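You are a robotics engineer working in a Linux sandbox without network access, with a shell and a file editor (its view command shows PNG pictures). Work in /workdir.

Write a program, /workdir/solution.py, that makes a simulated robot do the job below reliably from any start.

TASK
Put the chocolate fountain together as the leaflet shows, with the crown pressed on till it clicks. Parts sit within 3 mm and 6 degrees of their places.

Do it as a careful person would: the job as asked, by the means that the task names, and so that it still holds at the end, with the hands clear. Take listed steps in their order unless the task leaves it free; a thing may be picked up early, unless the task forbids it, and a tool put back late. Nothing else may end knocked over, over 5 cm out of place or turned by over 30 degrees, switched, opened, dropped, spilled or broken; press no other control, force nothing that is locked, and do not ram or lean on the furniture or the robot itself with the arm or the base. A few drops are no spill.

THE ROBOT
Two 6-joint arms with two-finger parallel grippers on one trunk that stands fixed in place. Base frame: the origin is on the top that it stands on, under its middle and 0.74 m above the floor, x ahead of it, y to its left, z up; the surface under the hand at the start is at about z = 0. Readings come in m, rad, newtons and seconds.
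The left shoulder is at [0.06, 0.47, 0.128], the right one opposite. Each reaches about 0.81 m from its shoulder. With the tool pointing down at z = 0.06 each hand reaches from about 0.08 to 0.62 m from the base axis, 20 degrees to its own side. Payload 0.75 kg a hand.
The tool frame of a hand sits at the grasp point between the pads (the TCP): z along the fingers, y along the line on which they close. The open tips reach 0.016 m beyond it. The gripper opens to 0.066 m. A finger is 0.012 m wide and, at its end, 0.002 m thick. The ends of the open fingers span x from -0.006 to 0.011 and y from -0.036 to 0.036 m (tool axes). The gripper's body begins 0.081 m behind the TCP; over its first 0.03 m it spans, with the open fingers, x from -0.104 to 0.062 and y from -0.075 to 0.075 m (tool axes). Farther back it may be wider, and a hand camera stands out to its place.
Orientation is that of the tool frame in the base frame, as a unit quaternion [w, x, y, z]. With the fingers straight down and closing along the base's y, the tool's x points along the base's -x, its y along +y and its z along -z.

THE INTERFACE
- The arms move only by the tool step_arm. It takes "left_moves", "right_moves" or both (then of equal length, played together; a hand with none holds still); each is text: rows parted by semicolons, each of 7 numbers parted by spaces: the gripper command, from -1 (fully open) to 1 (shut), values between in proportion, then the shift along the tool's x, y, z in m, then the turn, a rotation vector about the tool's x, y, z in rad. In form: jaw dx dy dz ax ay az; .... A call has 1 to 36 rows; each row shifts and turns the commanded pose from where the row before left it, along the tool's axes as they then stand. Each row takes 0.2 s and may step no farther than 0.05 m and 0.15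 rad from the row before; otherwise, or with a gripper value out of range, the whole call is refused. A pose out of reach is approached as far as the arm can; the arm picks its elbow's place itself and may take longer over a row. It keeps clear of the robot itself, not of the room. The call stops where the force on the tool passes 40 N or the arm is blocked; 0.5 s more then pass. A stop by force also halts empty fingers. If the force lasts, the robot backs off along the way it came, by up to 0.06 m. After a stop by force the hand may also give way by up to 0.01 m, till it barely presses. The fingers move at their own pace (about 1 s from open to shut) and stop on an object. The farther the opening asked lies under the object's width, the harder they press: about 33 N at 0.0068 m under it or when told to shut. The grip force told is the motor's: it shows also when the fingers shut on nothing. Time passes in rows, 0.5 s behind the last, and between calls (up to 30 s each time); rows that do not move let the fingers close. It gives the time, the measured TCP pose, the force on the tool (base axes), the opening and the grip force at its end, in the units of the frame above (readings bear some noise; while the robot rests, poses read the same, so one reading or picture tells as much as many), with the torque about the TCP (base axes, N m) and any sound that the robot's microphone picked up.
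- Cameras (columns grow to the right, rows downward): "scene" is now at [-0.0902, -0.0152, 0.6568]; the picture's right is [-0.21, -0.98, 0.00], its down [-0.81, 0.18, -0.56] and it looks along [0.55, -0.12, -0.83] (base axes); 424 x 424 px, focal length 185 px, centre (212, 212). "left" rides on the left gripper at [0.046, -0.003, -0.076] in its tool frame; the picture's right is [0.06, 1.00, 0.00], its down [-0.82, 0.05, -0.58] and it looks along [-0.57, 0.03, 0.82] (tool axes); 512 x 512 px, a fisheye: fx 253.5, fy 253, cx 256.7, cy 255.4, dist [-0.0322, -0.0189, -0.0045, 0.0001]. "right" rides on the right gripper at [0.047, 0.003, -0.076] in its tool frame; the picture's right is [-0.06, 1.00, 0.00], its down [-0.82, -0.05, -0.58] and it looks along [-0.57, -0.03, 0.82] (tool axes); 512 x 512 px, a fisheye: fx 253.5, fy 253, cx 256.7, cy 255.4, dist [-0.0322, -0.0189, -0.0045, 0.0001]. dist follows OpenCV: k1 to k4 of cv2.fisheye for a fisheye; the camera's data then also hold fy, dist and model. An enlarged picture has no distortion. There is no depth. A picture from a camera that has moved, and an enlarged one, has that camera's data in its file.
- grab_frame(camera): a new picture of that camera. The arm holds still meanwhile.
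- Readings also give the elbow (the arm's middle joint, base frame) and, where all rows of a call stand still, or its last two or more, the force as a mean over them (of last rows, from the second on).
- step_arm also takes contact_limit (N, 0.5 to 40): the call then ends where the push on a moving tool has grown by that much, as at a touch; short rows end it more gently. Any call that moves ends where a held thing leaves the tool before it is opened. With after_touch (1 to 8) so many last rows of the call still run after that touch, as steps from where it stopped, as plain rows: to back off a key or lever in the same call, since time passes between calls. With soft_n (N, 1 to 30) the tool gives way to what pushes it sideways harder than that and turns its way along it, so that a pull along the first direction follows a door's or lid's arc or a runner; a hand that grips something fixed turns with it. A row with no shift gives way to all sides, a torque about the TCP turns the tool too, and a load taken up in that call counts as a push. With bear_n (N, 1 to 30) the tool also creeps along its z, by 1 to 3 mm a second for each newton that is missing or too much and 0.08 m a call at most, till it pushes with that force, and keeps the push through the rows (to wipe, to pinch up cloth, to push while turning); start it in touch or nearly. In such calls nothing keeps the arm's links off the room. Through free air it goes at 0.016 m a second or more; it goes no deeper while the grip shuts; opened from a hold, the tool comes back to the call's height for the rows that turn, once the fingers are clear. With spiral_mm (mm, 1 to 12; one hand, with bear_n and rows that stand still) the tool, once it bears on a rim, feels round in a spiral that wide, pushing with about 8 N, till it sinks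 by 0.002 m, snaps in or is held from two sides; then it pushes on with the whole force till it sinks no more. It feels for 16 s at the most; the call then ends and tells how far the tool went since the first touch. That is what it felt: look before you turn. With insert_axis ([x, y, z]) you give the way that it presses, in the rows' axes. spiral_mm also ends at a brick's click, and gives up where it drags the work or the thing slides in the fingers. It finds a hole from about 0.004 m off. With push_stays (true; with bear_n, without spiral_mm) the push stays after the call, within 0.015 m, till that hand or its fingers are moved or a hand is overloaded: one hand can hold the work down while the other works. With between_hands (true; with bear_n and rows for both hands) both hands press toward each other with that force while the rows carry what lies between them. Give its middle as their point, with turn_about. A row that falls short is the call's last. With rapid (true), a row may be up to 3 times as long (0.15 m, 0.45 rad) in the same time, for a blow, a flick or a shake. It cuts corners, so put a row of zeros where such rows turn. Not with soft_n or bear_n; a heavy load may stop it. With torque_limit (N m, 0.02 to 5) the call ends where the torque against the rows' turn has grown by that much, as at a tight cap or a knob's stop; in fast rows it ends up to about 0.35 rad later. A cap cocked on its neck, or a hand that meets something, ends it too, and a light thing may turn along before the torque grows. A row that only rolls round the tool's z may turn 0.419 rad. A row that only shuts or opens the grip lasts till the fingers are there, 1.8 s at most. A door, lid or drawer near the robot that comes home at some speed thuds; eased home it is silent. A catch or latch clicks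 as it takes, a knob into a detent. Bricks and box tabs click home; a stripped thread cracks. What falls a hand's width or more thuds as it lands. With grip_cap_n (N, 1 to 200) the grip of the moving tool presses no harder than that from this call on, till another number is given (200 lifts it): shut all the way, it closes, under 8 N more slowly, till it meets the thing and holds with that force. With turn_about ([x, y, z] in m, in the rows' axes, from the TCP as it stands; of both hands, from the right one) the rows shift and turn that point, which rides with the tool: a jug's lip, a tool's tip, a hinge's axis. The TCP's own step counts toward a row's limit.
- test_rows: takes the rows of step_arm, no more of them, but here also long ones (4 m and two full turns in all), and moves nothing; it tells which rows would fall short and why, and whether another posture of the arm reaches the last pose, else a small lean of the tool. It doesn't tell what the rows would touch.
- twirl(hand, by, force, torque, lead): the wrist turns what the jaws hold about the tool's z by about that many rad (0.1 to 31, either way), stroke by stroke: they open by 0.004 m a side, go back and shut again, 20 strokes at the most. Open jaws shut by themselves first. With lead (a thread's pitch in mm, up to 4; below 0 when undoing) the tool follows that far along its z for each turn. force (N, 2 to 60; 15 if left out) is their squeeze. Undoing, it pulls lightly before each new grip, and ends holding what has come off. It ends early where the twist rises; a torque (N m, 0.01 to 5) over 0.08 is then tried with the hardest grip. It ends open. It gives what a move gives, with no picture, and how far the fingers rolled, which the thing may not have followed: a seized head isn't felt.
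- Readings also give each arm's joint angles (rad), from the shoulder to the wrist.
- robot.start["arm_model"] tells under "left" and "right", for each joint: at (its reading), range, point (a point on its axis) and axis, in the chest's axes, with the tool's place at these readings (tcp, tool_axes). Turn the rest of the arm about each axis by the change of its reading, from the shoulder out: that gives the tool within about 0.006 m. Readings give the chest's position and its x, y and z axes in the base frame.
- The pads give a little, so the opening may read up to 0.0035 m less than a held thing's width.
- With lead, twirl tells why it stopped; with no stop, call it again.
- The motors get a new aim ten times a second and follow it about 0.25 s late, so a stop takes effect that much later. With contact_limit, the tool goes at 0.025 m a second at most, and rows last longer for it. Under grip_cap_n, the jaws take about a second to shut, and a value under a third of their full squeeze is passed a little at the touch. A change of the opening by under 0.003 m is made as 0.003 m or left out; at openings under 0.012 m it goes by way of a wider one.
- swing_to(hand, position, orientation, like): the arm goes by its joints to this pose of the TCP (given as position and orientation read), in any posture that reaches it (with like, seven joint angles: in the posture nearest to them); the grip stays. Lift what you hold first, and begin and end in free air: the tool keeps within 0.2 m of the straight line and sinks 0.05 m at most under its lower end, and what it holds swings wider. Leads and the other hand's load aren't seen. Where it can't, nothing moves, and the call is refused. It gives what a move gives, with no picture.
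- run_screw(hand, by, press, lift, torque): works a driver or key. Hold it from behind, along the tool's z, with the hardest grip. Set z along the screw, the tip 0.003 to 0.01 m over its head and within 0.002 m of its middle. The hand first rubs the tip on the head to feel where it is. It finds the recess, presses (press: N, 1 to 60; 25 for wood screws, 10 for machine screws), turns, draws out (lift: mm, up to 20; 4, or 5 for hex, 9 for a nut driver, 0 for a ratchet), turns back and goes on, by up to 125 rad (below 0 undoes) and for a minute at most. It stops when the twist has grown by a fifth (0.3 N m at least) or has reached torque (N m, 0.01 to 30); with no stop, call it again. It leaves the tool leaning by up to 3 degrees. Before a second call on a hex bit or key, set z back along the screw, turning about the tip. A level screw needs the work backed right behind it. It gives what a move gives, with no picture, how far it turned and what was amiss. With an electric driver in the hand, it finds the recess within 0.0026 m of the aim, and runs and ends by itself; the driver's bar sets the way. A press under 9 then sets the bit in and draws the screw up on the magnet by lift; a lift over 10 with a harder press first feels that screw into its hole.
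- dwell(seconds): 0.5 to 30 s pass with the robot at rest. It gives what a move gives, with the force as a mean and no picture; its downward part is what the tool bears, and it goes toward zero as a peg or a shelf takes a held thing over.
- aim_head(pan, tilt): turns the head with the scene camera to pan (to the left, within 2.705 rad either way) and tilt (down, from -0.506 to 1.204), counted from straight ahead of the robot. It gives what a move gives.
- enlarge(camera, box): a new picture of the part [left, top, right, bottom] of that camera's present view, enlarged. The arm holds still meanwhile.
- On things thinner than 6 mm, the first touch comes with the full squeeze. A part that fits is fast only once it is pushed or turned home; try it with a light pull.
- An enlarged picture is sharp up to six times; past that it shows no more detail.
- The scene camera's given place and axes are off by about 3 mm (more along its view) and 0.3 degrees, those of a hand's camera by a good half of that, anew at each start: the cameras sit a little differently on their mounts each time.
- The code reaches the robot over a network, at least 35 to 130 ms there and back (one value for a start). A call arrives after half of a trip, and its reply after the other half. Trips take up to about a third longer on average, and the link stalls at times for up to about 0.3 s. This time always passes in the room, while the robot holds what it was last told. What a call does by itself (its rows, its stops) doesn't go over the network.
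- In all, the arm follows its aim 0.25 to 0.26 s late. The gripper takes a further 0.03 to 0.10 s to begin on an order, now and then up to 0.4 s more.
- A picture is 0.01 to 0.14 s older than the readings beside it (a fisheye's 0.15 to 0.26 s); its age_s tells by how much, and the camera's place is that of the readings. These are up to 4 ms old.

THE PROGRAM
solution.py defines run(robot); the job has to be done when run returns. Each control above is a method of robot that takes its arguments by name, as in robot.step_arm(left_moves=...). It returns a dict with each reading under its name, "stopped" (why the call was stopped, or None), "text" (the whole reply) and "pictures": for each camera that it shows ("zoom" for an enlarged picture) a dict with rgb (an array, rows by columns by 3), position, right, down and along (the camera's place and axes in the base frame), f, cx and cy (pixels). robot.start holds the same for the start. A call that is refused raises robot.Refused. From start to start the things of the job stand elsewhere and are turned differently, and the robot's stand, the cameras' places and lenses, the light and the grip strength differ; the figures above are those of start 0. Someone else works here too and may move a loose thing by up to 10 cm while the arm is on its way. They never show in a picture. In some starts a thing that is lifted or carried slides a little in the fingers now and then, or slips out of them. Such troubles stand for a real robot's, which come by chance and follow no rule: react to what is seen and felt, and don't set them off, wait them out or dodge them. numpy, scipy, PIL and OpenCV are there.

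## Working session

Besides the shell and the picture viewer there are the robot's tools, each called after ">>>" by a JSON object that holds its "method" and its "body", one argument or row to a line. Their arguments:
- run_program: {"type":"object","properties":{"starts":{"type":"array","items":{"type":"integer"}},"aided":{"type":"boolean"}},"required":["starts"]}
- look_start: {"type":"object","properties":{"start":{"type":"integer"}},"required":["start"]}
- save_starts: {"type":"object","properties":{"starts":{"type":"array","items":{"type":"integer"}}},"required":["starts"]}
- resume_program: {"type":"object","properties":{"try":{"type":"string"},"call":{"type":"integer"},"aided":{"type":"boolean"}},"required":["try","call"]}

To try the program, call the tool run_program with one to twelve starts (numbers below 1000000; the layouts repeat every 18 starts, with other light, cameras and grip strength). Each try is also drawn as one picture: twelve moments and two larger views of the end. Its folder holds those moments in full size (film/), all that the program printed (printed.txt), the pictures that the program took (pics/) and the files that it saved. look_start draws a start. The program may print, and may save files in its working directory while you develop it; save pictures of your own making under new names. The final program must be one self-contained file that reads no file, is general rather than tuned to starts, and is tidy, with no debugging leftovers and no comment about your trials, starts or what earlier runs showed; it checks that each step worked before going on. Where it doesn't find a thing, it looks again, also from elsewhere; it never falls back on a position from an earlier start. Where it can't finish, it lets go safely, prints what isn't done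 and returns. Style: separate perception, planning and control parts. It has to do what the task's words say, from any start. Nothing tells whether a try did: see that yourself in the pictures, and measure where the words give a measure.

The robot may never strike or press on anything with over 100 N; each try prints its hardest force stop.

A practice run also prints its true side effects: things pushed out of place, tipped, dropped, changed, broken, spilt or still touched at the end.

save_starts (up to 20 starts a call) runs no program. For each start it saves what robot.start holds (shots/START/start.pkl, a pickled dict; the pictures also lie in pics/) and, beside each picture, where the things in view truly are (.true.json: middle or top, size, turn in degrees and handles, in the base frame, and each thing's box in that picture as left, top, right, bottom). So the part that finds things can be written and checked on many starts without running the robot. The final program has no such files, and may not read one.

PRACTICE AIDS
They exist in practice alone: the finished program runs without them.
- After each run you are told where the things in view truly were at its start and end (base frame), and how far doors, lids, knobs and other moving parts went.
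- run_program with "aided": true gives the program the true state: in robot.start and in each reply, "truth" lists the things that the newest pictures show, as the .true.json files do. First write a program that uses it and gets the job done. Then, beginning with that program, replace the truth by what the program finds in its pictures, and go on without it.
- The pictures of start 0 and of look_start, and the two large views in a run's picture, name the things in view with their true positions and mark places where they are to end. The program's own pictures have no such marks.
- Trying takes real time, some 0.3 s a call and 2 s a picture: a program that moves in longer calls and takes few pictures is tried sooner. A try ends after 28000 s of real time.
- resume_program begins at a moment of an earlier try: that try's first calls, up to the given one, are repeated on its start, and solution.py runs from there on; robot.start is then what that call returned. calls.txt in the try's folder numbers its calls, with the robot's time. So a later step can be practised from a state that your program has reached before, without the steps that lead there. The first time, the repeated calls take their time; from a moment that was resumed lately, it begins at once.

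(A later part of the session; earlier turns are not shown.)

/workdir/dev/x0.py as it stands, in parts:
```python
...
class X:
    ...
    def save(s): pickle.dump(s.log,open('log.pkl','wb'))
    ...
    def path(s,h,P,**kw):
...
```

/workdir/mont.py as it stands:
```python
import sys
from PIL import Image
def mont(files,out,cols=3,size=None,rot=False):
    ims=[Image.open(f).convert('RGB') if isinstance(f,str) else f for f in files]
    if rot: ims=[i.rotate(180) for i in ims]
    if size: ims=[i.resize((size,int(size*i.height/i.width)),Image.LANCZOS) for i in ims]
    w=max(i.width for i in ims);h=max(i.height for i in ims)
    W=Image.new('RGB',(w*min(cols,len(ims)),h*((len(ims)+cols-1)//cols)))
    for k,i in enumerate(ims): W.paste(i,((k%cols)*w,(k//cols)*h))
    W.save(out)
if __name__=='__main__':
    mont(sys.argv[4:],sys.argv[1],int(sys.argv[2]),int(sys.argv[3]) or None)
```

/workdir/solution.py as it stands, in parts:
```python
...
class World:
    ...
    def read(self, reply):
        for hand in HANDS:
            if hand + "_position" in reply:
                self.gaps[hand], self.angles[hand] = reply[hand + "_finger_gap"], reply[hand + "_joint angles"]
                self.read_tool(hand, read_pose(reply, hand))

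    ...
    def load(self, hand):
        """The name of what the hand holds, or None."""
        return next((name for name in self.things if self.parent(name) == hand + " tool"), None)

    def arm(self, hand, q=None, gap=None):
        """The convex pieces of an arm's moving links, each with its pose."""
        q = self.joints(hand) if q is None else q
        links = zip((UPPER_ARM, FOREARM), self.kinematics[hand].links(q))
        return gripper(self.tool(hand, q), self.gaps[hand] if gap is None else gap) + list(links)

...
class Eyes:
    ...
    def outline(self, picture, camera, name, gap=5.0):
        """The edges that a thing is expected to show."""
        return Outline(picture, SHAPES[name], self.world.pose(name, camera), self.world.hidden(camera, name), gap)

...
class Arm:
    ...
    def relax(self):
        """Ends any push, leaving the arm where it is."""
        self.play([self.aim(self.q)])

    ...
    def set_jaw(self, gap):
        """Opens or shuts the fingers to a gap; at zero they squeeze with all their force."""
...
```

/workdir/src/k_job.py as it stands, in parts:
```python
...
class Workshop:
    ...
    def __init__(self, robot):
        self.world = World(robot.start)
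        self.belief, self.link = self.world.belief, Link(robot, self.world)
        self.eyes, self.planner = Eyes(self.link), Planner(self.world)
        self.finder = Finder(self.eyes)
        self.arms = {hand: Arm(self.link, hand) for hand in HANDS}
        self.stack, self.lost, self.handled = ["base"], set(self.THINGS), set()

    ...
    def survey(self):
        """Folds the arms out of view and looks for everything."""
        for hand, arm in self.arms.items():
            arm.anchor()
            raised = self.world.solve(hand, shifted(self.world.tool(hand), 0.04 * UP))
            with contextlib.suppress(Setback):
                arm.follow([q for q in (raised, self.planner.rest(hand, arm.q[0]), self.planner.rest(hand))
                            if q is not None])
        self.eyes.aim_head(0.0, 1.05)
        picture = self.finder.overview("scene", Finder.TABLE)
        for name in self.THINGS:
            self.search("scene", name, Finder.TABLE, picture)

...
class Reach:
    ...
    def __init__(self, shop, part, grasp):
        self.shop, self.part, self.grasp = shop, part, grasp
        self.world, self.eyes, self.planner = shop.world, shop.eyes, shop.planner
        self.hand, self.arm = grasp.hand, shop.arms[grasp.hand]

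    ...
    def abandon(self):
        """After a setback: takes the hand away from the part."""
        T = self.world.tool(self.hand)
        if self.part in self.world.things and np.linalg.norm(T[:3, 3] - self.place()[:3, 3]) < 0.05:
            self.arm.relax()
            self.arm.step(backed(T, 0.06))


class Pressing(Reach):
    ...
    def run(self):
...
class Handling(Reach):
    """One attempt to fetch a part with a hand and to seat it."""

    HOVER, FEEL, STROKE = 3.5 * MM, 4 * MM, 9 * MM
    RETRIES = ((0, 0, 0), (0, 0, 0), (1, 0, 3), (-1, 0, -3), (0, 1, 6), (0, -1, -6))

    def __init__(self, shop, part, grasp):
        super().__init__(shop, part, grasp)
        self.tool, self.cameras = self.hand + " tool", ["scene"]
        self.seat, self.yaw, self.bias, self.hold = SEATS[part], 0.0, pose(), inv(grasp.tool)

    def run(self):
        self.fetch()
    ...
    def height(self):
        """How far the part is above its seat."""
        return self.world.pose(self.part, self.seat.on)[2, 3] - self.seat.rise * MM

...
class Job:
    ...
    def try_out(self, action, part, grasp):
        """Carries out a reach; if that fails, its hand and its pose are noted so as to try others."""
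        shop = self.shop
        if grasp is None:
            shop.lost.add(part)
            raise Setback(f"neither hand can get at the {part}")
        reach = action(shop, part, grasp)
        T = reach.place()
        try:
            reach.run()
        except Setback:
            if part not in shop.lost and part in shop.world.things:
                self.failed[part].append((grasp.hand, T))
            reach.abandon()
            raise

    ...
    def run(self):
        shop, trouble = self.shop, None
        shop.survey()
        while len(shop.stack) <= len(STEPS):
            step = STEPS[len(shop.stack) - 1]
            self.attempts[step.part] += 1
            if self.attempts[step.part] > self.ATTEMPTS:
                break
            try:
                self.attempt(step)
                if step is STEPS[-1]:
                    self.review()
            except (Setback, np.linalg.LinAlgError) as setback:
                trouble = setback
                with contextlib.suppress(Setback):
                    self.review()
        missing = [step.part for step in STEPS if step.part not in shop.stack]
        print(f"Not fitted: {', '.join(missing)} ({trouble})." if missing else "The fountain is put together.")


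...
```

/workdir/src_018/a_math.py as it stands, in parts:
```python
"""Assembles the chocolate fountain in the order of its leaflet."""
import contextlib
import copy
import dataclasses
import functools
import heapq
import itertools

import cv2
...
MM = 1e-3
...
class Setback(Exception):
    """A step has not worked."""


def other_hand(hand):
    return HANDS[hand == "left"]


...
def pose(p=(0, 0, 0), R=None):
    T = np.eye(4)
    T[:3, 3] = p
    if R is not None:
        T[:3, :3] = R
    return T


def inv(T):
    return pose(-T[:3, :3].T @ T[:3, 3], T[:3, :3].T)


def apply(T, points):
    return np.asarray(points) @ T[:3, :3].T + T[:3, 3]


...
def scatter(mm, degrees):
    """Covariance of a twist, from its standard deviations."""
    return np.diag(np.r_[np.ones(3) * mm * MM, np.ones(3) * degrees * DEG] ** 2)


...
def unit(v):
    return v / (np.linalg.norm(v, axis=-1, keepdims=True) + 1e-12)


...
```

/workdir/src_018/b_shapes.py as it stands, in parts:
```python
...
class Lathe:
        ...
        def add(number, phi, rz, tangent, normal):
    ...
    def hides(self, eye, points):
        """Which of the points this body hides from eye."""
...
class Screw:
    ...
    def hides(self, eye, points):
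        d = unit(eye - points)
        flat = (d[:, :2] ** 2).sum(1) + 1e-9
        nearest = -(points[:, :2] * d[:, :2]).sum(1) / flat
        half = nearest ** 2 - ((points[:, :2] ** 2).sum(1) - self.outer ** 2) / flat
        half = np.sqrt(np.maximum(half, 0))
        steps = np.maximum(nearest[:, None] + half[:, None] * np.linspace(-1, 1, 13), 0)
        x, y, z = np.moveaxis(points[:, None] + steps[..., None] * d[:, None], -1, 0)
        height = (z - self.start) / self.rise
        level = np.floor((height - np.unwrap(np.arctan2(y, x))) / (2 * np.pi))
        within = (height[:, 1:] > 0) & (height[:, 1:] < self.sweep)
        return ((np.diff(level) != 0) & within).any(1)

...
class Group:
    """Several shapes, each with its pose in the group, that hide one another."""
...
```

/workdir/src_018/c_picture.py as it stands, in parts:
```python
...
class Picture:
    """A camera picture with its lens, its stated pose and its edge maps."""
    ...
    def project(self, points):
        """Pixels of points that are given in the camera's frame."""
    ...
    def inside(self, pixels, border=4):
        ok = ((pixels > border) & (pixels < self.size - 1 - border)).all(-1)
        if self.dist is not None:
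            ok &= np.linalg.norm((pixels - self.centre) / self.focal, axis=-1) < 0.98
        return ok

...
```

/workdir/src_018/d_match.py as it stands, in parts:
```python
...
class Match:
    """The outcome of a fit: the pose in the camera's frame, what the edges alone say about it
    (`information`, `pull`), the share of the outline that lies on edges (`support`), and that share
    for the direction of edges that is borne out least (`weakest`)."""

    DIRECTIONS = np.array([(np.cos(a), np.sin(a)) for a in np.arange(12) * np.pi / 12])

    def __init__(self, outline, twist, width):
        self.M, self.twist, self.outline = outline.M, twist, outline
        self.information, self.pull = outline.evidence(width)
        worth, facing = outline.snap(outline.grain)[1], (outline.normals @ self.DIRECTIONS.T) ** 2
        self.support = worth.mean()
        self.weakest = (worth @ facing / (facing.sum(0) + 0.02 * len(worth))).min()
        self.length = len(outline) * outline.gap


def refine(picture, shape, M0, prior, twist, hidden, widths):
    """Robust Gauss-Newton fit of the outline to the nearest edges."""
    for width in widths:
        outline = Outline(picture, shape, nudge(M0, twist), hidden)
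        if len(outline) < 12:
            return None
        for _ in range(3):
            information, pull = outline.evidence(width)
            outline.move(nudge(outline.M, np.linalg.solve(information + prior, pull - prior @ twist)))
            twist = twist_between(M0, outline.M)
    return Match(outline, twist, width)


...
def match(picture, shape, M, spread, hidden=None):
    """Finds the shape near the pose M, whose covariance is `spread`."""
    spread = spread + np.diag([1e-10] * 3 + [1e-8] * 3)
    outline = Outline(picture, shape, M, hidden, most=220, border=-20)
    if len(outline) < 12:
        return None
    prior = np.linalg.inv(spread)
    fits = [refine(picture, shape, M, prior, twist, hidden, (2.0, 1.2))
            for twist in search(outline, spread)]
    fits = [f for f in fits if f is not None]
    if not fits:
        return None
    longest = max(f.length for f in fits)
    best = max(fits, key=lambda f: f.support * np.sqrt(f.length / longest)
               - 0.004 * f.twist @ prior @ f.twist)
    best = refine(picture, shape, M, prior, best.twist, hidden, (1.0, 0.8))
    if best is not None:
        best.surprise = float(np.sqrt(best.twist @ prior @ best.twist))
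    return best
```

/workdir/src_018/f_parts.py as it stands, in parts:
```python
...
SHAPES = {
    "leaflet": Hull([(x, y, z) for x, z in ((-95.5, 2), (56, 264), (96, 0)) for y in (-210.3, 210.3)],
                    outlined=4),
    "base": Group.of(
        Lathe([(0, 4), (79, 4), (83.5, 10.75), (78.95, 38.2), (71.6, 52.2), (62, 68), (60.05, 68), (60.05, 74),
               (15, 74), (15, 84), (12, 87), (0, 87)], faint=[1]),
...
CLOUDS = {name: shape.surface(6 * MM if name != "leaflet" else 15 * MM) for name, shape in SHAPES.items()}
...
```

```bash
cd /workdir; python - <<'E'
import re
def sub(p,*pairs):
    s=open(p).read()
    for old,new in pairs:
        assert s.count(old)==1,(p,old,s.count(old));s=s.replace(old,new)
    open(p,'w').write(s)
sub('src/a_math.py',('"""Assembles the chocolate fountain in the order of its leaflet."""\n',
'''"""Assembles the chocolate fountain in the order of its leaflet.

Perception fits models of the parts to the edges in enlarged pictures, and keeps one joint estimate
of the parts, the cameras and the arms. Planning chooses grasps, viewpoints and routes from that
estimate. Control seats each part under the eye of the cameras, checks it, and tries again after a
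setback.
"""
'''),
('''    """A step has not worked."""

''','''    """A step has not worked."""


MISHAPS = (Setback, np.linalg.LinAlgError)

'''))
sub('src/b_shapes.py',("        within = (height[:, 1:] > 0)","        on_flight = (height[:, 1:] > 0)"),("!= 0) & within)","!= 0) & on_flight)"))
sub('src/d_match.py',
('''(`information`, `pull`), the share of the outline that lies on edges (`support`), and that share
    for the direction of edges that is borne out least (`weakest`)."""''',
'''(`information`, `pull`), the share of the outline that lies on edges (`support`), that share for
    the direction of edges that is borne out least (`weakest`), and how many standard deviations the
    pose is from the expected one (`surprise`)."""'''),
('''    def __init__(self, outline, twist, width):
        self.M, self.twist, self.outline = outline.M, twist, outline
''','''    def __init__(self, outline, twist, prior, width):
        self.M, self.twist, self.outline = outline.M, twist, outline
        self.surprise = np.sqrt(twist @ prior @ twist)
'''),
("return Match(outline, twist, width)","return Match(outline, twist, prior, width)"),
('''    best = max(fits, key=lambda f: f.support * np.sqrt(f.length / longest)
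               - 0.004 * f.twist @ prior @ f.twist)
    best = refine(picture, shape, M, prior, best.twist, hidden, (1.0, 0.8))
    if best is not None:
        best.surprise = float(np.sqrt(best.twist @ prior @ best.twist))
    return best
''','''    best = max(fits, key=lambda f: f.support * np.sqrt(f.length / longest) - 0.004 * f.surprise ** 2)
    return refine(picture, shape, M, prior, best.twist, hidden, (1.0, 0.8))
'''))
sub('src/k_job.py',
('''            reach.run()
        except Setback:''','''            reach.run()
        except MISHAPS:'''),
('''        self.arm.relax()
        self.arm.set_jaw(min(''','''        with contextlib.suppress(Setback):
            self.arm.relax()
        self.arm.set_jaw(min('''),
('''                with contextlib.suppress(Setback):
                    action()''','''                with contextlib.suppress(*MISHAPS):
                    action()'''),
('''        shop.survey()
''','''        with contextlib.suppress(*MISHAPS):
            shop.survey()
'''),
('''            except (Setback, np.linalg.LinAlgError) as setback:
                trouble = setback
                with contextlib.suppress(Setback):''','''            except MISHAPS as mishap:
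                trouble = mishap
                with contextlib.suppress(*MISHAPS):'''),
("    RETRIES = ((0, 0, 0)","    # For each try at a gate: the shift (x, y) as a share of the room there, and the turn in degrees.\n    RETRIES = ((0, 0, 0)"))
E
./build.sh; python - <<'E'
import ast,collections
s=open('/workdir/solution.py').read();t=ast.parse(s)
loads=collections.Counter();defs=set()
for n in ast.walk(t):
    if isinstance(n,ast.Name): (loads.update([n.id]) if isinstance(n.ctx,ast.Load) else defs.add(n.id))
    elif isinstance(n,ast.Attribute): (loads.update([n.attr]) if isinstance(n.ctx,ast.Load) else defs.add(n.attr))
    elif isinstance(n,(ast.FunctionDef,ast.ClassDef)): defs.add(n.name)
    elif isinstance(n,(ast.Import,ast.ImportFrom)): defs.update(a.asname or a.name for a in n.names)
print('unused:',sorted(d for d in defs if not loads[d] and not d.startswith('__')))
for f in ast.walk(t):
    if isinstance(f,ast.FunctionDef):
        used={n.id for n in ast.walk(f) if isinstance(n,ast.Name) and isinstance(n.ctx,ast.Load)}
        st={n.id for n in ast.walk(f) if isinstance(n,ast.Name) and isinstance(n.ctx,ast.Store)}|{a.arg for a in f.args.args}
        u=st-used-{'_','self','cls'}
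        if u: print(f.name,f.lineno,u)
print('max line',max(map(len,s.split('\n'))))
E
grep -n -i "open(\|print(\|truth\|trial\|debug\|import " solution.py; grep -n "^# [A-Z]" solution.py; grep -n "^ *#" solution.py | grep -v "# ====\|^[0-9]*:# [A-Z]"
```

```text
2373 solution.py
unused: ['_']
max line 118
8:import contextlib
9:import copy
10:import dataclasses
11:import functools
12:import heapq
13:import itertools
15:import cv2
16:import numpy as np
17:from scipy import ndimage
18:from scipy.spatial import ConvexHull
19:from scipy.spatial.transform import Rotation
629:            trials = z[:, None] + steps
630:            rated = rate(trials.reshape(-1, 6)).reshape(len(z), -1)
632:            z[better] = trials[np.arange(len(z)), rated.argmax(1)][better]
2369:        print(f"Not fitted: {', '.join(missing)} ({trouble})." if missing else "The fountain is put together.")
39:# Rigid motions
141:# Shapes
383:# Perception: pictures and their edges
487:# Perception: fitting a shape to the edges of a picture
658:# The arm's kinematics
741:# What the parts and the robot look like (mm)
807:# Perception: what is believed about where everything is
1060:# Perception: taking pictures, measuring things in them, and finding things
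1349:# Control: the link to the robot, and an arm with its soft, sticking joints
1531:# Planning: the leaflet's steps, grasps, viewpoints and routes
1836:# Control: keeping track of the things on the table
1971:# Control: fetching a part and fitting it
2279:# Control: the job
2035:    # For each try at a gate: the shift (x, y) as a share of the room there, and the turn in degrees.
2056:    # ---- picking up ----
2095:    # ---- taking it there ----
2141:    # ---- putting it in ----
2221:    # ---- letting go ----
```

```bash
cd /workdir/src; mv e_arm.py c_arm.tmp; mv f_parts.py d_parts.tmp; mv c_picture.py e_picture.py; mv d_match.py f_match.py; mv c_arm.tmp c_arm.py; mv d_parts.tmp d_parts.py; mv j_plan.py i_plan.py; mv i_servo.py j_servo.py
sed -i 's/trials/samples/g' f_match.py
sed -i "s/^# Rigid motions/# Geometry: rigid motions/" a_math.py; sed -i "s/^# Shapes/# Geometry: shapes/" b_shapes.py; sed -i "s/^# The arm's kinematics/# Models: the arm's kinematics/" c_arm.py; sed -i "s/^# What the parts and the robot look like (mm)/# Models: what the parts and the robot look like (mm)/" d_parts.py
cd ..; ./build.sh; grep -n "^# [A-Z]" solution.py; python - <<'E'
import re,pickle
s=open('/workdir/solution.py').read()
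print([s[:m.start()].count('\n') for m in re.finditer(r'\n{4,}',s)],[s[:m.start()].count('\n') for m in re.finditer(r'[^\n]\n\n?# =====+\n# ',s)])
g={};exec(compile(s,'solution.py','exec'),g)
class R: start=pickle.load(open('/workdir/shots/0/start.pkl','rb'))
print(g['Job'](R()).shop.stack)
E
cp -r src src_020; cp solution.py src_020/solution_final.txt
```

```text
2373 solution.py
39:# Geometry: rigid motions
141:# Geometry: shapes
383:# Models: the arm's kinematics
466:# Models: what the parts and the robot look like (mm)
532:# Perception: pictures and their edges
636:# Perception: fitting a shape to the edges of a picture
807:# Perception: what is believed about where everything is
1060:# Perception: taking pictures, measuring things in them, and finding things
1349:# Planning: the leaflet's steps, grasps, viewpoints and routes
1654:# Control: the link to the robot, and an arm with its soft, sticking joints
1836:# Control: keeping track of the things on the table
1971:# Control: fetching a part and fitting it
2279:# Control: the job
[] []
['base']
```

>>> {"method": "run_program", "body": {
  "starts": [125,126,127,128,129,130,131,132,133,134,135,136],
  "aided": false
}}

```text
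start 125: the program ran to its end; ended at 1051 s after 630 calls; force stops 0; side effects: none; picture: runs/020_start125/film.png
truly, at the start (base frame, m): fountain base middle [0.189, -0.051, 0.052], turned 78.0 degrees; basin middle [0.093, 0.251, 0.018], turned 25.0 degrees; auger middle [0.468, -0.19, 0.098], turned -52.0 degrees; tower middle [0.601, -0.204, 0.083], turned -99.0 degrees; large tier middle [0.29, -0.287, 0.018], turned -92.0 degrees; middle tier middle [0.358, -0.506, 0.018], turned 37.0 degrees; small tier middle [0.412, -0.006, 0.018], turned 52.0 degrees; auger guide middle [0.305, 0.288, 0.017], turned -74.0 degrees; crown middle [0.427, 0.265, 0.011], turned -90.0 degrees; drying peg middle [0.468, -0.19, 0.015], turned -52.0 degrees; leaflet middle [0.618, 0.226, 0.133], turned -89.0 degrees
truly, at the end (base frame, m): fountain base middle [0.189, -0.051, 0.052], turned 78.0 degrees; basin middle [0.189, -0.05, 0.092], turned -5.0 degrees; auger middle [0.189, -0.051, 0.171], turned -6.0 degrees; tower middle [0.189, -0.05, 0.16], turned -3.0 degrees; large tier middle [0.189, -0.049, 0.125], turned -138.0 degrees; middle tier middle [0.189, -0.05, 0.161], turned 38.0 degrees; small tier middle [0.189, -0.05, 0.197], turned -2.0 degrees; auger guide middle [0.189, -0.05, 0.255], turned -58.0 degrees; crown middle [0.189, -0.05, 0.246], turned 161.0 degrees
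The fountain is put together.

start 126: the program ran to its end; ended at 1030 s after 585 calls; force stops 0; side effects: none; picture: runs/020_start126/film.png
truly, at the start (base frame, m): fountain base middle [0.236, -0.082, 0.052], turned -52.0 degrees; basin middle [0.34, 0.171, 0.018], turned 90.0 degrees; auger middle [0.499, -0.214, 0.098], turned -74.0 degrees; tower middle [0.518, -0.354, 0.083], turned 179.0 degrees; large tier middle [0.178, -0.314, 0.018], turned 174.0 degrees; middle tier middle [0.236, -0.524, 0.018], turned 119.0 degrees; small tier middle [0.472, -0.012, 0.018], turned 168.0 degrees; auger guide middle [0.33, 0.347, 0.017], turned -109.0 degrees; crown middle [0.222, 0.36, 0.011], turned -11.0 degrees; drying peg middle [0.499, -0.214, 0.015], turned -74.0 degrees; leaflet middle [0.656, 0.099, 0.133], turned -90.0 degrees
truly, at the end (base frame, m): fountain base middle [0.236, -0.082, 0.052], turned -52.0 degrees; basin middle [0.236, -0.082, 0.092], turned -14.0 degrees; tower middle [0.236, -0.082, 0.16], turned -57.0 degrees; large tier middle [0.236, -0.082, 0.125], turned 99.0 degrees; middle tier middle [0.236, -0.082, 0.161], turned 89.0 degrees; small tier middle [0.236, -0.082, 0.197], turned 164.0 degrees; auger guide middle [0.236, -0.082, 0.255], turned 115.0 degrees; crown middle [0.236, -0.082, 0.246], turned -175.0 degrees
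The fountain is put together.

start 127: the program ran to its end; ended at 972 s after 581 calls; force stops 0; side effects: none; picture: runs/020_start127/film.png
truly, at the start (base frame, m): fountain base middle [0.252, -0.061, 0.052], turned -180.0 degrees; basin middle [0.31, 0.143, 0.018], turned -92.0 degrees; auger middle [0.431, -0.254, 0.098], turned -61.0 degrees; tower middle [0.497, -0.437, 0.083], turned 45.0 degrees; large tier middle [0.24, -0.273, 0.018], turned -20.0 degrees; middle tier middle [0.227, -0.485, 0.018], turned 167.0 degrees; small tier middle [0.509, -0.093, 0.018], turned -115.0 degrees; auger guide middle [0.459, 0.218, 0.017], turned -176.0 degrees; crown middle [0.253, 0.316, 0.011], turned -39.0 degrees; drying peg middle [0.431, -0.254, 0.015], turned -61.0 degrees; leaflet middle [0.621, 0.235, 0.133], turned -81.0 degrees
truly, at the end (base frame, m): fountain base middle [0.252, -0.061, 0.052], turned -180.0 degrees; basin middle [0.252, -0.061, 0.092], turned -124.0 degrees; auger middle [0.252, -0.062, 0.171], turned 1.0 degrees; tower middle [0.252, -0.061, 0.16], turned 31.0 degrees; large tier middle [0.252, -0.06, 0.125], turned -104.0 degrees; middle tier middle [0.252, -0.061, 0.161], turned 104.0 degrees; small tier middle [0.252, -0.061, 0.197], turned -144.0 degrees; auger guide middle [0.252, -0.061, 0.255], turned 165.0 degrees; crown middle [0.252, -0.061, 0.246], turned -12.0 degrees
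The fountain is put together.

start 128: the program ran to its end; ended at 952 s after 568 calls; force stops 0; side effects: none; picture: runs/020_start128/film.png
truly, at the start (base frame, m): fountain base middle [0.207, -0.016, 0.052], turned 97.0 degrees; basin middle [0.196, 0.264, 0.018], turned -160.0 degrees; auger middle [0.468, -0.128, 0.098], turned -94.0 degrees; tower middle [0.339, -0.296, 0.083], turned -124.0 degrees; large tier middle [0.198, -0.218, 0.018], turned -94.0 degrees; middle tier middle [0.426, -0.451, 0.018], turned 51.0 degrees; small tier middle [0.381, -0.004, 0.018], turned -99.0 degrees; auger guide middle [0.263, 0.466, 0.017], turned 106.0 degrees; crown middle [0.393, 0.224, 0.011], turned 119.0 degrees; drying peg middle [0.468, -0.128, 0.015], turned -94.0 degrees; leaflet middle [0.579, 0.235, 0.133], turned -91.0 degrees
truly, at the end (base frame, m): fountain base middle [0.207, -0.016, 0.052], turned 97.0 degrees; basin middle [0.208, -0.016, 0.092], turned 118.0 degrees; auger middle [0.208, -0.017, 0.171], turned -83.0 degrees; tower middle [0.208, -0.016, 0.16], turned -137.0 degrees; large tier middle [0.208, -0.016, 0.125], turned -158.0 degrees; middle tier middle [0.208, -0.016, 0.161], turned 52.0 degrees; small tier middle [0.208, -0.016, 0.197], turned -158.0 degrees; auger guide middle [0.208, -0.016, 0.255], turned -59.0 degrees; crown middle [0.208, -0.016, 0.246], turned 23.0 degrees
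The fountain is put together.

start 129: the program ran to its end; ended at 978 s after 572 calls; force stops 0; side effects: none; picture: runs/020_start129/film.png
truly, at the start (base frame, m): fountain base middle [0.223, 0.04, 0.052], turned -95.0 degrees; basin middle [0.147, 0.286, 0.018], turned 107.0 degrees; auger middle [0.403, -0.094, 0.098], turned -91.0 degrees; tower middle [0.423, -0.231, 0.083], turned -144.0 degrees; large tier middle [0.147, -0.186, 0.018], turned -128.0 degrees; middle tier middle [0.313, -0.391, 0.018], turned 150.0 degrees; small tier middle [0.367, 0.23, 0.018], turned 18.0 degrees; auger guide middle [0.43, 0.435, 0.017], turned 166.0 degrees; crown middle [0.333, 0.37, 0.011], turned -159.0 degrees; leaflet middle [0.57, 0.32, 0.133], turned -90.0 degrees; drying peg middle [0.403, -0.094, 0.015], turned -91.0 degrees
truly, at the end (base frame, m): fountain base middle [0.223, 0.04, 0.052], turned -95.0 degrees; basin middle [0.223, 0.04, 0.092], turned 160.0 degrees; auger middle [0.223, 0.04, 0.171], turned -95.0 degrees; tower middle [0.223, 0.04, 0.16], turned 180.0 degrees; large tier middle [0.223, 0.04, 0.125], turned -120.0 degrees; middle tier middle [0.223, 0.04, 0.161], turned 114.0 degrees; small tier middle [0.223, 0.04, 0.197], turned 67.0 degrees; auger guide middle [0.223, 0.04, 0.255], turned 45.0 degrees; crown middle [0.223, 0.04, 0.246], turned 53.0 degrees; leaflet middle [0.57, 0.32, 0.133], turned -90.0 degrees
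The fountain is put together.

start 130: the program ran to its end; ended at 954 s after 569 calls; force stops 0; side effects: none; picture: runs/020_start130/film.png
truly, at the start (base frame, m): fountain base middle [0.31, 0.091, 0.052], turned -91.0 degrees; basin middle [0.296, 0.319, 0.018], turned 175.0 degrees; auger middle [0.55, -0.009, 0.098], turned -111.0 degrees; tower middle [0.372, -0.064, 0.083], turned 170.0 degrees; large tier middle [0.183, -0.142, 0.018], turned -161.0 degrees; middle tier middle [0.214, -0.358, 0.018], turned -127.0 degrees; small tier middle [0.473, 0.273, 0.018], turned 156.0 degrees; auger guide middle [0.308, 0.517, 0.017], turned -91.0 degrees; crown middle [0.456, 0.541, 0.011], turned -165.0 degrees; leaflet middle [0.668, 0.363, 0.133], turned -89.0 degrees; drying peg middle [0.55, -0.009, 0.015], turned -111.0 degrees
truly, at the end (base frame, m): fountain base middle [0.31, 0.091, 0.052], turned -91.0 degrees; basin middle [0.311, 0.091, 0.092], turned 170.0 degrees; auger middle [0.311, 0.091, 0.171], turned -91.0 degrees; tower middle [0.312, 0.091, 0.16], turned 112.0 degrees; large tier middle [0.313, 0.09, 0.125], turned -158.0 degrees; middle tier middle [0.312, 0.091, 0.161], turned 172.0 degrees; small tier middle [0.312, 0.091, 0.197], turned -139.0 degrees; auger guide middle [0.312, 0.09, 0.255], turned 145.0 degrees; crown middle [0.312, 0.091, 0.246], turned 80.0 degrees
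The fountain is put together.

start 131: the program ran to its end; ended at 937 s after 559 calls; force stops 0; side effects: none; picture: runs/020_start131/film.png
truly, at the start (base frame, m): fountain base middle [0.26, -0.095, 0.052], turned 97.0 degrees; basin middle [0.285, 0.112, 0.018], turned -92.0 degrees; auger middle [0.542, -0.24, 0.098], turned -88.0 degrees; tower middle [0.445, -0.115, 0.083], turned 70.0 degrees; large tier middle [0.21, -0.323, 0.018], turned 168.0 degrees; middle tier middle [0.483, -0.388, 0.018], turned 18.0 degrees; small tier middle [0.454, 0.015, 0.018], turned 12.0 degrees; auger guide middle [0.37, 0.284, 0.017], turned -43.0 degrees; crown middle [0.481, 0.188, 0.011], turned 116.0 degrees; drying peg middle [0.542, -0.24, 0.015], turned -88.0 degrees; leaflet middle [0.67, 0.17, 0.133], turned -90.0 degrees
truly, at the end (base frame, m): fountain base middle [0.26, -0.095, 0.052], turned 97.0 degrees; basin middle [0.26, -0.095, 0.092], turned -74.0 degrees; auger middle [0.26, -0.096, 0.171], turned -83.0 degrees; tower middle [0.261, -0.095, 0.16], turned 72.0 degrees; large tier middle [0.261, -0.095, 0.125], turned 118.0 degrees; middle tier middle [0.261, -0.095, 0.161], turned 0.0 degrees; small tier middle [0.261, -0.095, 0.197], turned -18.0 degrees; auger guide middle [0.261, -0.095, 0.255], turned 159.0 degrees; crown middle [0.261, -0.095, 0.246], turned -35.0 degrees
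The fountain is put together.

start 132: the program ran to its end; ended at 1015 s after 549 calls; force stops 0; side effects: none; picture: runs/020_start132/film.png
truly, at the start (base frame, m): fountain base middle [0.209, -0.041, 0.052], turned -90.0 degrees; basin middle [0.125, 0.227, 0.018], turned -127.0 degrees; auger middle [0.438, -0.201, 0.098], turned -77.0 degrees; tower middle [0.447, -0.313, 0.083], turned 138.0 degrees; large tier middle [0.269, -0.237, 0.018], turned -90.0 degrees; middle tier middle [0.304, -0.432, 0.018], turned -57.0 degrees; small tier middle [0.393, -0.022, 0.018], turned -159.0 degrees; auger guide middle [0.355, 0.436, 0.017], turned -164.0 degrees; crown middle [0.314, 0.228, 0.011], turned -174.0 degrees; drying peg middle [0.438, -0.201, 0.015], turned -77.0 degrees; leaflet middle [0.612, 0.247, 0.133], turned -89.0 degrees
truly, at the end (base frame, m): fountain base middle [0.209, -0.041, 0.052], turned -90.0 degrees; basin middle [0.21, -0.04, 0.092], turned 174.0 degrees; auger middle [0.21, -0.041, 0.171], turned 0.0 degrees; tower middle [0.21, -0.04, 0.16], turned -51.0 degrees; large tier middle [0.21, -0.04, 0.125], turned -144.0 degrees; middle tier middle [0.21, -0.04, 0.161], turned 104.0 degrees; small tier middle [0.21, -0.04, 0.197], turned 144.0 degrees; auger guide middle [0.21, -0.04, 0.255], turned 55.0 degrees; crown middle [0.21, -0.04, 0.246], turned 67.0 degrees
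The fountain is put together.

start 133: the program ran to its end; ended at 970 s after 571 calls; force stops 0; side effects: none; picture: runs/020_start133/film.png
truly, at the start (base frame, m): fountain base middle [0.296, -0.085, 0.052], turned 87.0 degrees; basin middle [0.23, 0.149, 0.018], turned -72.0 degrees; auger middle [0.433, -0.264, 0.098], turned -84.0 degrees; tower middle [0.315, -0.574, 0.083], turned 20.0 degrees; large tier middle [0.215, -0.347, 0.018], turned -116.0 degrees; middle tier middle [0.595, -0.369, 0.018], turned -96.0 degrees; small tier middle [0.487, -0.073, 0.018], turned 108.0 degrees; auger guide middle [0.299, 0.347, 0.017], turned 106.0 degrees; crown middle [0.395, 0.362, 0.011], turned 66.0 degrees; drying peg middle [0.433, -0.264, 0.015], turned -84.0 degrees; leaflet middle [0.667, 0.225, 0.133], turned -91.0 degrees
truly, at the end (base frame, m): fountain base middle [0.296, -0.085, 0.052], turned 87.0 degrees; basin middle [0.296, -0.084, 0.092], turned -50.0 degrees; auger middle [0.296, -0.085, 0.171], turned 0.0 degrees; tower middle [0.295, -0.085, 0.16], turned 168.0 degrees; large tier middle [0.295, -0.084, 0.125], turned 46.0 degrees; middle tier middle [0.295, -0.085, 0.161], turned -19.0 degrees; small tier middle [0.295, -0.085, 0.197], turned 108.0 degrees; auger guide middle [0.295, -0.085, 0.255], turned -46.0 degrees; crown middle [0.295, -0.085, 0.246], turned -113.0 degrees
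The fountain is put together.

start 134: the program ran to its end; ended at 972 s after 552 calls; force stops 0; side effects: none; picture: runs/020_start134/film.png
truly, at the start (base frame, m): fountain base middle [0.215, -0.056, 0.052], turned -95.0 degrees; basin middle [0.172, 0.153, 0.018], turned 175.0 degrees; auger middle [0.301, -0.215, 0.098], turned -82.0 degrees; tower middle [0.382, -0.091, 0.083], turned -7.0 degrees; large tier middle [0.078, -0.243, 0.018], turned 81.0 degrees; middle tier middle [0.548, -0.309, 0.018], turned 155.0 degrees; small tier middle [0.371, 0.01, 0.018], turned 0.0 degrees; auger guide middle [0.323, 0.219, 0.017], turned 44.0 degrees; crown middle [0.187, 0.321, 0.011], turned -122.0 degrees; drying peg middle [0.301, -0.215, 0.015], turned -82.0 degrees; leaflet middle [0.519, 0.288, 0.133], turned -96.0 degrees
truly, at the end (base frame, m): fountain base middle [0.215, -0.056, 0.052], turned -95.0 degrees; basin middle [0.215, -0.056, 0.092], turned -165.0 degrees; auger middle [0.215, -0.056, 0.171], turned -95.0 degrees; tower middle [0.216, -0.056, 0.16], turned -16.0 degrees; large tier middle [0.216, -0.056, 0.125], turned 70.0 degrees; middle tier middle [0.216, -0.056, 0.161], turned -72.0 degrees; small tier middle [0.216, -0.056, 0.197], turned -68.0 degrees; auger guide middle [0.216, -0.056, 0.255], turned -35.0 degrees; crown middle [0.216, -0.056, 0.246], turned 79.0 degrees; leaflet middle [0.519, 0.288, 0.133], turned -96.0 degrees
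The fountain is put together.

start 135: the program ran to its end; ended at 1060 s after 609 calls; force stops 0; side effects: none; picture: runs/020_start135/film.png
truly, at the start (base frame, m): fountain base middle [0.259, -0.037, 0.052], turned -85.0 degrees; basin middle [0.223, 0.221, 0.018], turned -98.0 degrees; auger middle [0.374, -0.214, 0.098], turned -121.0 degrees; tower middle [0.329, -0.327, 0.083], turned -179.0 degrees; large tier middle [0.12, -0.261, 0.018], turned 114.0 degrees; middle tier middle [0.386, -0.452, 0.018], turned 88.0 degrees; small tier middle [0.412, -0.004, 0.018], turned 88.0 degrees; auger guide middle [0.32, 0.416, 0.017], turned 142.0 degrees; crown middle [0.394, 0.323, 0.011], turned -62.0 degrees; drying peg middle [0.374, -0.214, 0.015], turned -121.0 degrees; leaflet middle [0.605, 0.201, 0.133], turned -88.0 degrees
truly, at the end (base frame, m): fountain base middle [0.259, -0.037, 0.052], turned -85.0 degrees; basin middle [0.259, -0.037, 0.092], turned 177.0 degrees; auger middle [0.259, -0.037, 0.171], turned -86.0 degrees; tower middle [0.259, -0.038, 0.16], turned -32.0 degrees; large tier middle [0.26, -0.039, 0.125], turned 125.0 degrees; middle tier middle [0.26, -0.038, 0.161], turned -90.0 degrees; small tier middle [0.259, -0.038, 0.197], turned 128.0 degrees; auger guide middle [0.259, -0.038, 0.255], turned 24.0 degrees; crown middle [0.259, -0.038, 0.246], turned 159.0 degrees
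The fountain is put together.

start 136: the program ran to its end; ended at 953 s after 574 calls; force stops 0; side effects: none; picture: runs/020_start136/film.png
truly, at the start (base frame, m): fountain base middle [0.296, -0.088, 0.052], turned -86.0 degrees; basin middle [0.284, 0.129, 0.018], turned -1.0 degrees; auger middle [0.49, -0.233, 0.098], turned -68.0 degrees; tower middle [0.575, -0.364, 0.083], turned -97.0 degrees; large tier middle [0.274, -0.303, 0.018], turned -122.0 degrees; middle tier middle [0.449, -0.555, 0.018], turned -113.0 degrees; small tier middle [0.498, -0.04, 0.018], turned 9.0 degrees; auger guide middle [0.51, 0.241, 0.017], turned 56.0 degrees; crown middle [0.317, 0.35, 0.011], turned 23.0 degrees; drying peg middle [0.49, -0.233, 0.015], turned -68.0 degrees; leaflet middle [0.67, 0.17, 0.133], turned -90.0 degrees
truly, at the end (base frame, m): fountain base middle [0.296, -0.088, 0.052], turned -86.0 degrees; basin middle [0.297, -0.088, 0.092], turned 11.0 degrees; auger middle [0.297, -0.088, 0.171], turned 3.0 degrees; tower middle [0.298, -0.088, 0.16], turned 40.0 degrees; large tier middle [0.298, -0.088, 0.125], turned -174.0 degrees; middle tier middle [0.298, -0.088, 0.161], turned 64.0 degrees; small tier middle [0.298, -0.088, 0.197], turned 5.0 degrees; auger guide middle [0.298, -0.088, 0.255], turned -87.0 degrees; crown middle [0.298, -0.088, 0.246], turned -123.0 degrees
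The fountain is put together.
```

```bash
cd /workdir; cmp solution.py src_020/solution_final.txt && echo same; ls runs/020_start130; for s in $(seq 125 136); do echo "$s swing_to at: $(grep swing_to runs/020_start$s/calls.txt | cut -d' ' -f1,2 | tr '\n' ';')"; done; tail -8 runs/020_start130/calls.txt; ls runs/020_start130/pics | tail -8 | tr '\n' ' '
```

```text
same
calls.txt
film
film.png
pics
printed.txt
solution.py
125 swing_to at: 1 0.8;4 10.3;420 676.2;
126 swing_to at: 1 0.8;3 8.4;
127 swing_to at: 1 0.8;3 8.5;
128 swing_to at: 1 0.8;3 8.8;
129 swing_to at: 1 0.8;3 8.5;
130 swing_to at: 1 1.3;3 7.1;
131 swing_to at: 1 0.8;3 8.8;
132 swing_to at: 1 0.8;3 8.6;
133 swing_to at: 1 0.8;3 8.5;
134 swing_to at: 1 0.8;3 8.8;
135 swing_to at: 1 0.8;3 8.5;268 448.7;
136 swing_to at: 1 0.8;3 9.1;
562 934.9 s step_arm
563 935.0 s enlarge
564 936.5 s enlarge
565 937.7 s enlarge
566 944.3 s step_arm
567 953.0 s step_arm
568 953.1 s enlarge
569 954.0 s enlarge
615_zoom.json 615_zoom.png 616_zoom.json 616_zoom.png 619_zoom.json 619_zoom.png 620_zoom.json 620_zoom.png 
```

```bash
cd /workdir; cat > dev/endfit.py <<'E'
exec(open('/workdir/dev/lib.py').read())
# offsets of the fitted parts from the base's axis, from the last head picture that frames the basin
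END={125:(.189,-.051),126:(.236,-.082),127:(.252,-.061),128:(.207,-.016),129:(.223,.04),130:(.31,.091),131:(.26,-.095),132:(.209,-.041),133:(.296,-.085),134:(.215,-.056),135:(.259,-.037),136:(.296,-.088)}
Z={'base':0,'basin':74,'tower':77,'large tier':107,'middle tier':143,'small tier':179,'crown':236,'guide':239}
for s,xy in END.items():
    d='/workdir/runs/020_start%d'%s;js=sorted(glob.glob(d+'/pics/*_zoom.json'))
    C=[(g,json.load(open(g))) for g in js[-6:]];C=[c for c in C if c[1]['position'][2]>.6]
    g,data=min(C,key=lambda c:c[1]['f']);data['rgb']=np.array(Image.open(g[:-5]+'.png').convert('RGB'));P=Picture(data)
    T={n:pose((*xy,z*MM)) for n,z in Z.items()};cam=P.stated
    grp=Group([(SHAPES[n],pose((0,0,z*MM))) for n,z in Z.items()])
    f=match(P,grp,inv(cam)@T['base'],scatter([4,4,4],[.3,.3,0.01]));cam=T['base']@inv(f.M);out={}
    for n in ('base','basin','large tier','middle tier','small tier'):
        hid=lambda p:np.any([SHAPES[o].hides((inv(T[o])@cam)[:3,3],apply(inv(T[o])@cam,p-1.5*MM*unit(p))) for o in Z if o!=n],0)
        m=match(P,SHAPES[n],inv(cam)@T[n],scatter([2,2,.02],.01),hid);out[n]=((cam@m.M)[:2,3]-xy)/MM if m else np.full(2,np.nan)
    print(s,os.path.basename(g),' '.join('%s %s'%(n.split()[0],out[n]-out['base']) for n in list(out)[1:]))
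E
OPENBLAS_NUM_THREADS=1 python dev/endfit.py
```

```text
125 677_zoom.json basin [nan nan] large [nan nan] middle [nan nan] small [nan nan]
126 635_zoom.json basin [0.1  0.49] large [0.25 0.44] middle [0.23 0.37] small [0.25 0.33]
127 625_zoom.json basin [nan nan] large [nan nan] middle [nan nan] small [nan nan]
128 610_zoom.json basin [nan nan] large [nan nan] middle [nan nan] small [nan nan]
129 620_zoom.json basin [-0.12 -0.4 ] large [-0.02 -0.16] middle [ 0.06 -0.34] small [ 0.04 -0.35]
130 615_zoom.json basin [nan nan] large [nan nan] middle [nan nan] small [nan nan]
131 607_zoom.json basin [ 0.14 -0.07] large [0.63 0.51] middle [0.8  0.31] small [0.53 0.17]
132 595_zoom.json basin [nan nan] large [nan nan] middle [nan nan] small [nan nan]
133 618_zoom.json basin [nan nan] large [nan nan] middle [nan nan] small [nan nan]
134 599_zoom.json basin [-0.06 -0.5 ] large [ 0.4  -0.61] middle [ 0.54 -0.53] small [ 0.36 -0.52]
135 659_zoom.json basin [-0.11 -0.01] large [ 0.84 -1.41] middle [ 0.46 -0.57] small [ 0.18 -0.26]
136 619_zoom.json basin [nan nan] large [nan nan] middle [nan nan] small [nan nan]
```

```bash
cd /workdir; python - <<'E'
s=open('dev/endfit.py').read()
s=s[:s.index("    print(s,")]+'''    # the base, from the head's first close look at it (the head has not moved since)
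    best=None
    for g in js[:24]:
        e=json.load(open(g))
        if abs(e['f']-763)<60 and abs(e['cx']%1)<1e-9 and False: continue
        e['rgb']=np.array(Image.open(g[:-5]+'.png').convert('RGB'));Q=Picture(e);c=Q.stated@inv(P.stated)@cam
        u=Q.project(apply(inv(c)@T['base'],CLOUDS['base'][::20]))
        if Q.inside(u,0).all() and (best is None or Q.focal[0]>best[0].focal[0]): best=(Q,c)
    Q,c=best;m=match(Q,SHAPES['base'],inv(c)@T['base'],scatter([2,2,.02],.01));b=((c@m.M)[:2,3]-xy)/MM
    print(s,'sup %.2f'%m.support,' '.join('%s %.1f'%(n.split()[0],np.linalg.norm(out[n]-b)) for n in list(out)[1:]),'| large-basin %.1f'%np.linalg.norm(out['large tier']-out['basin']))
'''
open('dev/endfit.py','w').write(s)
E
OPENBLAS_NUM_THREADS=1 python dev/endfit.py
python - <<'E'
# searches (runs of 5+ enlarges at one instant spacing) hint at setbacks
for s in range(125,137):
    L=[l.split() for l in open(f'/workdir/runs/020_start{s}/calls.txt')]
    L=[l for l in L if l and l[0].isdigit()];runs=[];k=0
    for i,l in enumerate(L+[['0','0','s','x']]):
        if l[3]=='enlarge': k+=1
        else:
            if k>=7: runs.append((i-k+1,k,L[i-k][1]))
            k=0
    print(s,runs)
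E
```

```text
125 sup 0.66 basin 0.4 large 1.7 middle 1.1 small 0.9 | large-basin 1.3
126 sup 0.63 basin 0.6 large 0.6 middle 0.5 small 0.5 | large-basin 0.2
127 sup 0.66 basin 0.6 large 1.2 middle 1.1 small 0.9 | large-basin 0.7
128 sup 0.74 basin 0.8 large 1.2 middle 1.1 small 1.0 | large-basin 0.5
129 sup 0.66 basin 0.5 large 0.2 middle 0.4 small 0.4 | large-basin 0.3
130 sup 0.62 basin 1.0 large 2.1 middle 1.8 small 1.6 | large-basin 1.1
131 sup 0.66 basin 0.3 large 0.9 middle 1.0 small 0.7 | large-basin 0.8
132 sup 0.60 basin 0.4 large 1.0 middle 0.8 small 0.7 | large-basin 0.6
133 sup 0.63 basin 0.9 large 0.9 middle 0.8 small 0.8 | large-basin 0.5
134 sup 0.66 basin 0.5 large 0.8 middle 0.8 small 0.7 | large-basin 0.5
135 sup 0.65 basin 0.2 large 1.9 middle 1.0 small 0.6 | large-basin 1.7
136 sup 0.66 basin 1.3 large 1.5 middle 1.7 small 1.4 | large-basin 0.8
125 [(8, 31, '17.0'), (86, 10, '144.1'), (141, 12, '230.5'), (226, 11, '362.9'), (304, 9, '485.9'), (325, 14, '525.5'), (396, 7, '631.2'), (422, 11, '683.3')]
126 [(7, 35, '16.8'), (87, 12, '159.8'), (150, 9, '257.1'), (242, 7, '408.6'), (396, 8, '676.3')]
127 [(7, 31, '16.1'), (82, 12, '142.9'), (144, 11, '233.2'), (228, 9, '366.1'), (244, 15, '397.2'), (320, 7, '513.3'), (446, 8, '726.7')]
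128 [(7, 31, '16.3'), (83, 13, '138.4'), (146, 10, '231.5'), (234, 11, '370.9'), (310, 9, '490.9'), (384, 7, '613.0')]
129 [(7, 35, '13.8'), (86, 9, '153.8'), (146, 9, '242.7'), (234, 10, '382.7'), (382, 7, '631.1'), (442, 8, '738.1')]
130 [(7, 31, '12.2'), (89, 11, '146.4'), (153, 11, '234.3'), (238, 8, '370.7'), (376, 7, '600.4'), (433, 7, '703.3')]
131 [(7, 35, '15.8'), (87, 12, '147.0'), (147, 11, '234.8'), (237, 7, '371.2')]
132 [(7, 31, '16.3'), (80, 10, '143.5'), (136, 9, '239.3'), (224, 11, '395.6'), (300, 8, '524.5')]
133 [(7, 31, '16.0'), (84, 10, '141.1'), (143, 10, '235.3'), (227, 7, '374.3'), (240, 15, '402.9'), (437, 7, '722.5')]
134 [(7, 35, '16.3'), (88, 11, '169.1'), (145, 8, '257.1'), (227, 11, '391.9'), (299, 8, '510.1'), (361, 7, '617.4')]
135 [(7, 35, '16.6'), (90, 12, '170.3'), (153, 12, '261.9'), (243, 8, '405.1'), (271, 15, '460.7'), (346, 8, '577.1'), (411, 7, '687.6'), (471, 7, '796.7')]
136 [(7, 35, '17.2'), (94, 11, '159.0'), (153, 10, '242.4'), (237, 8, '375.7'), (374, 7, '609.4')]
```

View /workdir/runs/020_start130/film.png

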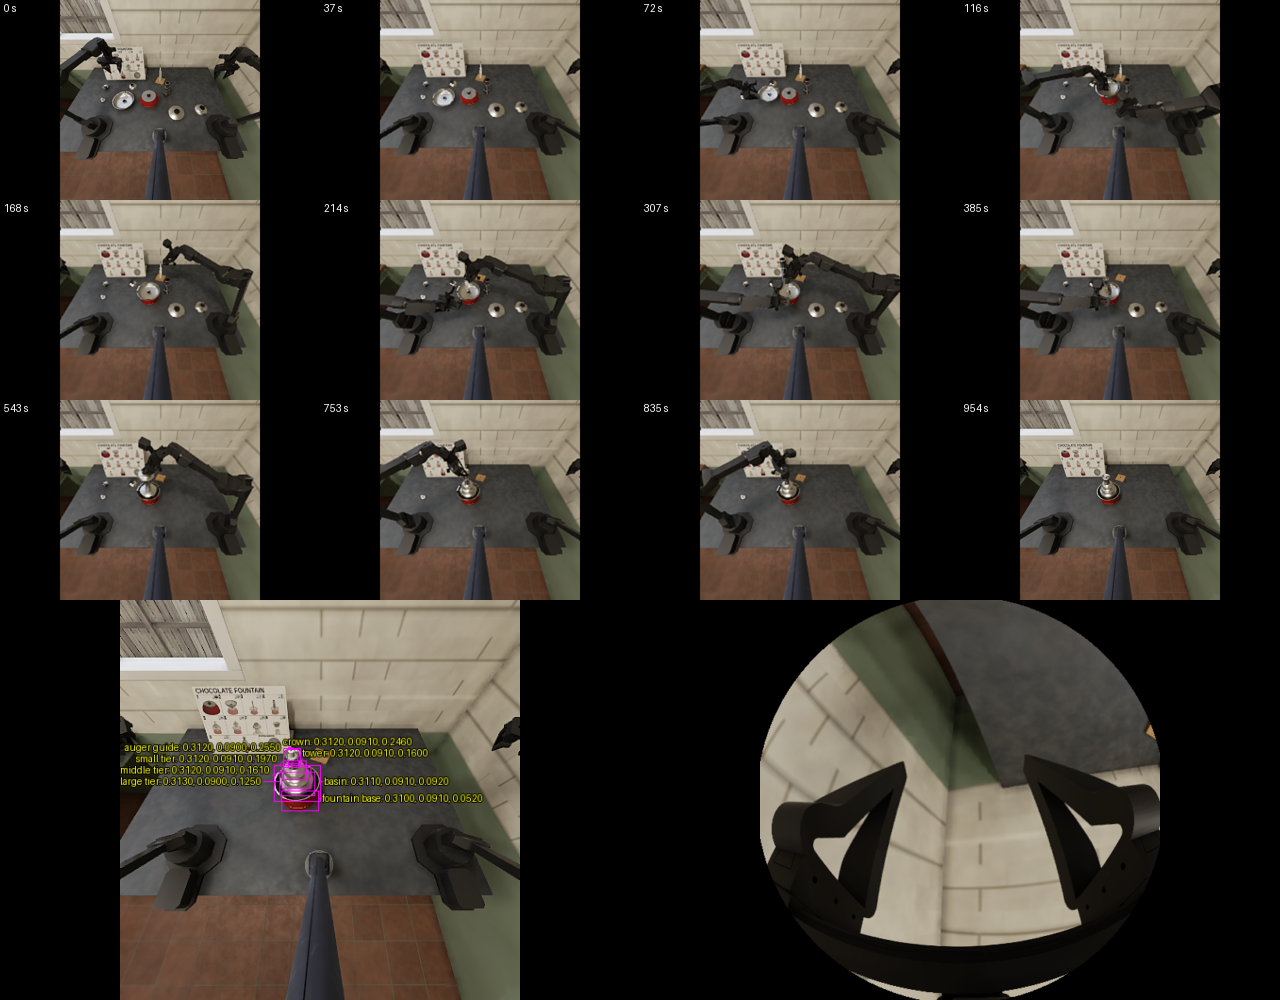

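```bash
cd /workdir; cat > /tmp/v.py <<'E'
import glob,json,numpy as np,cv2
from PIL import Image
def zooms(s):
    L=[l.split() for l in open(f'/workdir/runs/020_start{s}/calls.txt')];E=[(int(l[0]),l[1]) for l in L if l and l[0].isdigit() and l[3]=='enlarge']
    F=sorted(glob.glob(f'/workdir/runs/020_start{s}/pics/*_zoom.png'));assert len(E)==len(F),(len(E),len(F));return list(zip(E,F))
rows=[]
for s,c in ((125,323),(125,420),(127,243),(133,239),(135,268)):
    Z=zooms(s);hand=lambda f:json.load(open(f[:-4]+'.json'))['position'][2]<.6
    before=[z for z in Z if z[0][0]<c and hand(z[1])][-3:];after=[z for z in Z if z[0][0]>c and hand(z[1])][:2]
    row=[]
    for (n,t),f in before+after:
        im=cv2.resize((255*(np.array(Image.open(f).convert('RGB'))/255.)**.7).astype(np.uint8),(200,200));cv2.putText(im,f'{s} #{n} {t}s',(3,14),0,.45,(255,255,0),1);row.append(im)
    rows.append(np.hstack(row))
Image.fromarray(np.vstack(rows)).save('/workdir/pics/m.png')
E
python /tmp/v.py; sed -n '410,422p' runs/020_start125/calls.txt | tr '\n' ';'; echo; sed -n '256,270p' runs/020_start135/calls.txt | tr '\n' ';'
```

```text
410 657.2 s enlarge;411 660.1 s step_arm;412 660.2 s enlarge;413 662.2 s step_arm;414 664.8 s step_arm;415 664.9 s enlarge;416 669.1 s step_arm;417 669.9 s step_arm;418 671.4 s step_arm;419 675.4 s step_arm;420 676.2 s swing_to;421 683.2 s step_arm;422 683.3 s enlarge;
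256 428.4 s enlarge;257 431.3 s step_arm;258 432.8 s step_arm;259 434.5 s step_arm;260 436.1 s step_arm;261 436.1 s enlarge;262 437.9 s step_arm;263 439.4 s step_arm;264 441.9 s step_arm;265 442.6 s step_arm;266 444.2 s step_arm;267 447.9 s step_arm;268 448.7 s swing_to;269 457.5 s step_arm;270 460.7 s step_arm;
```

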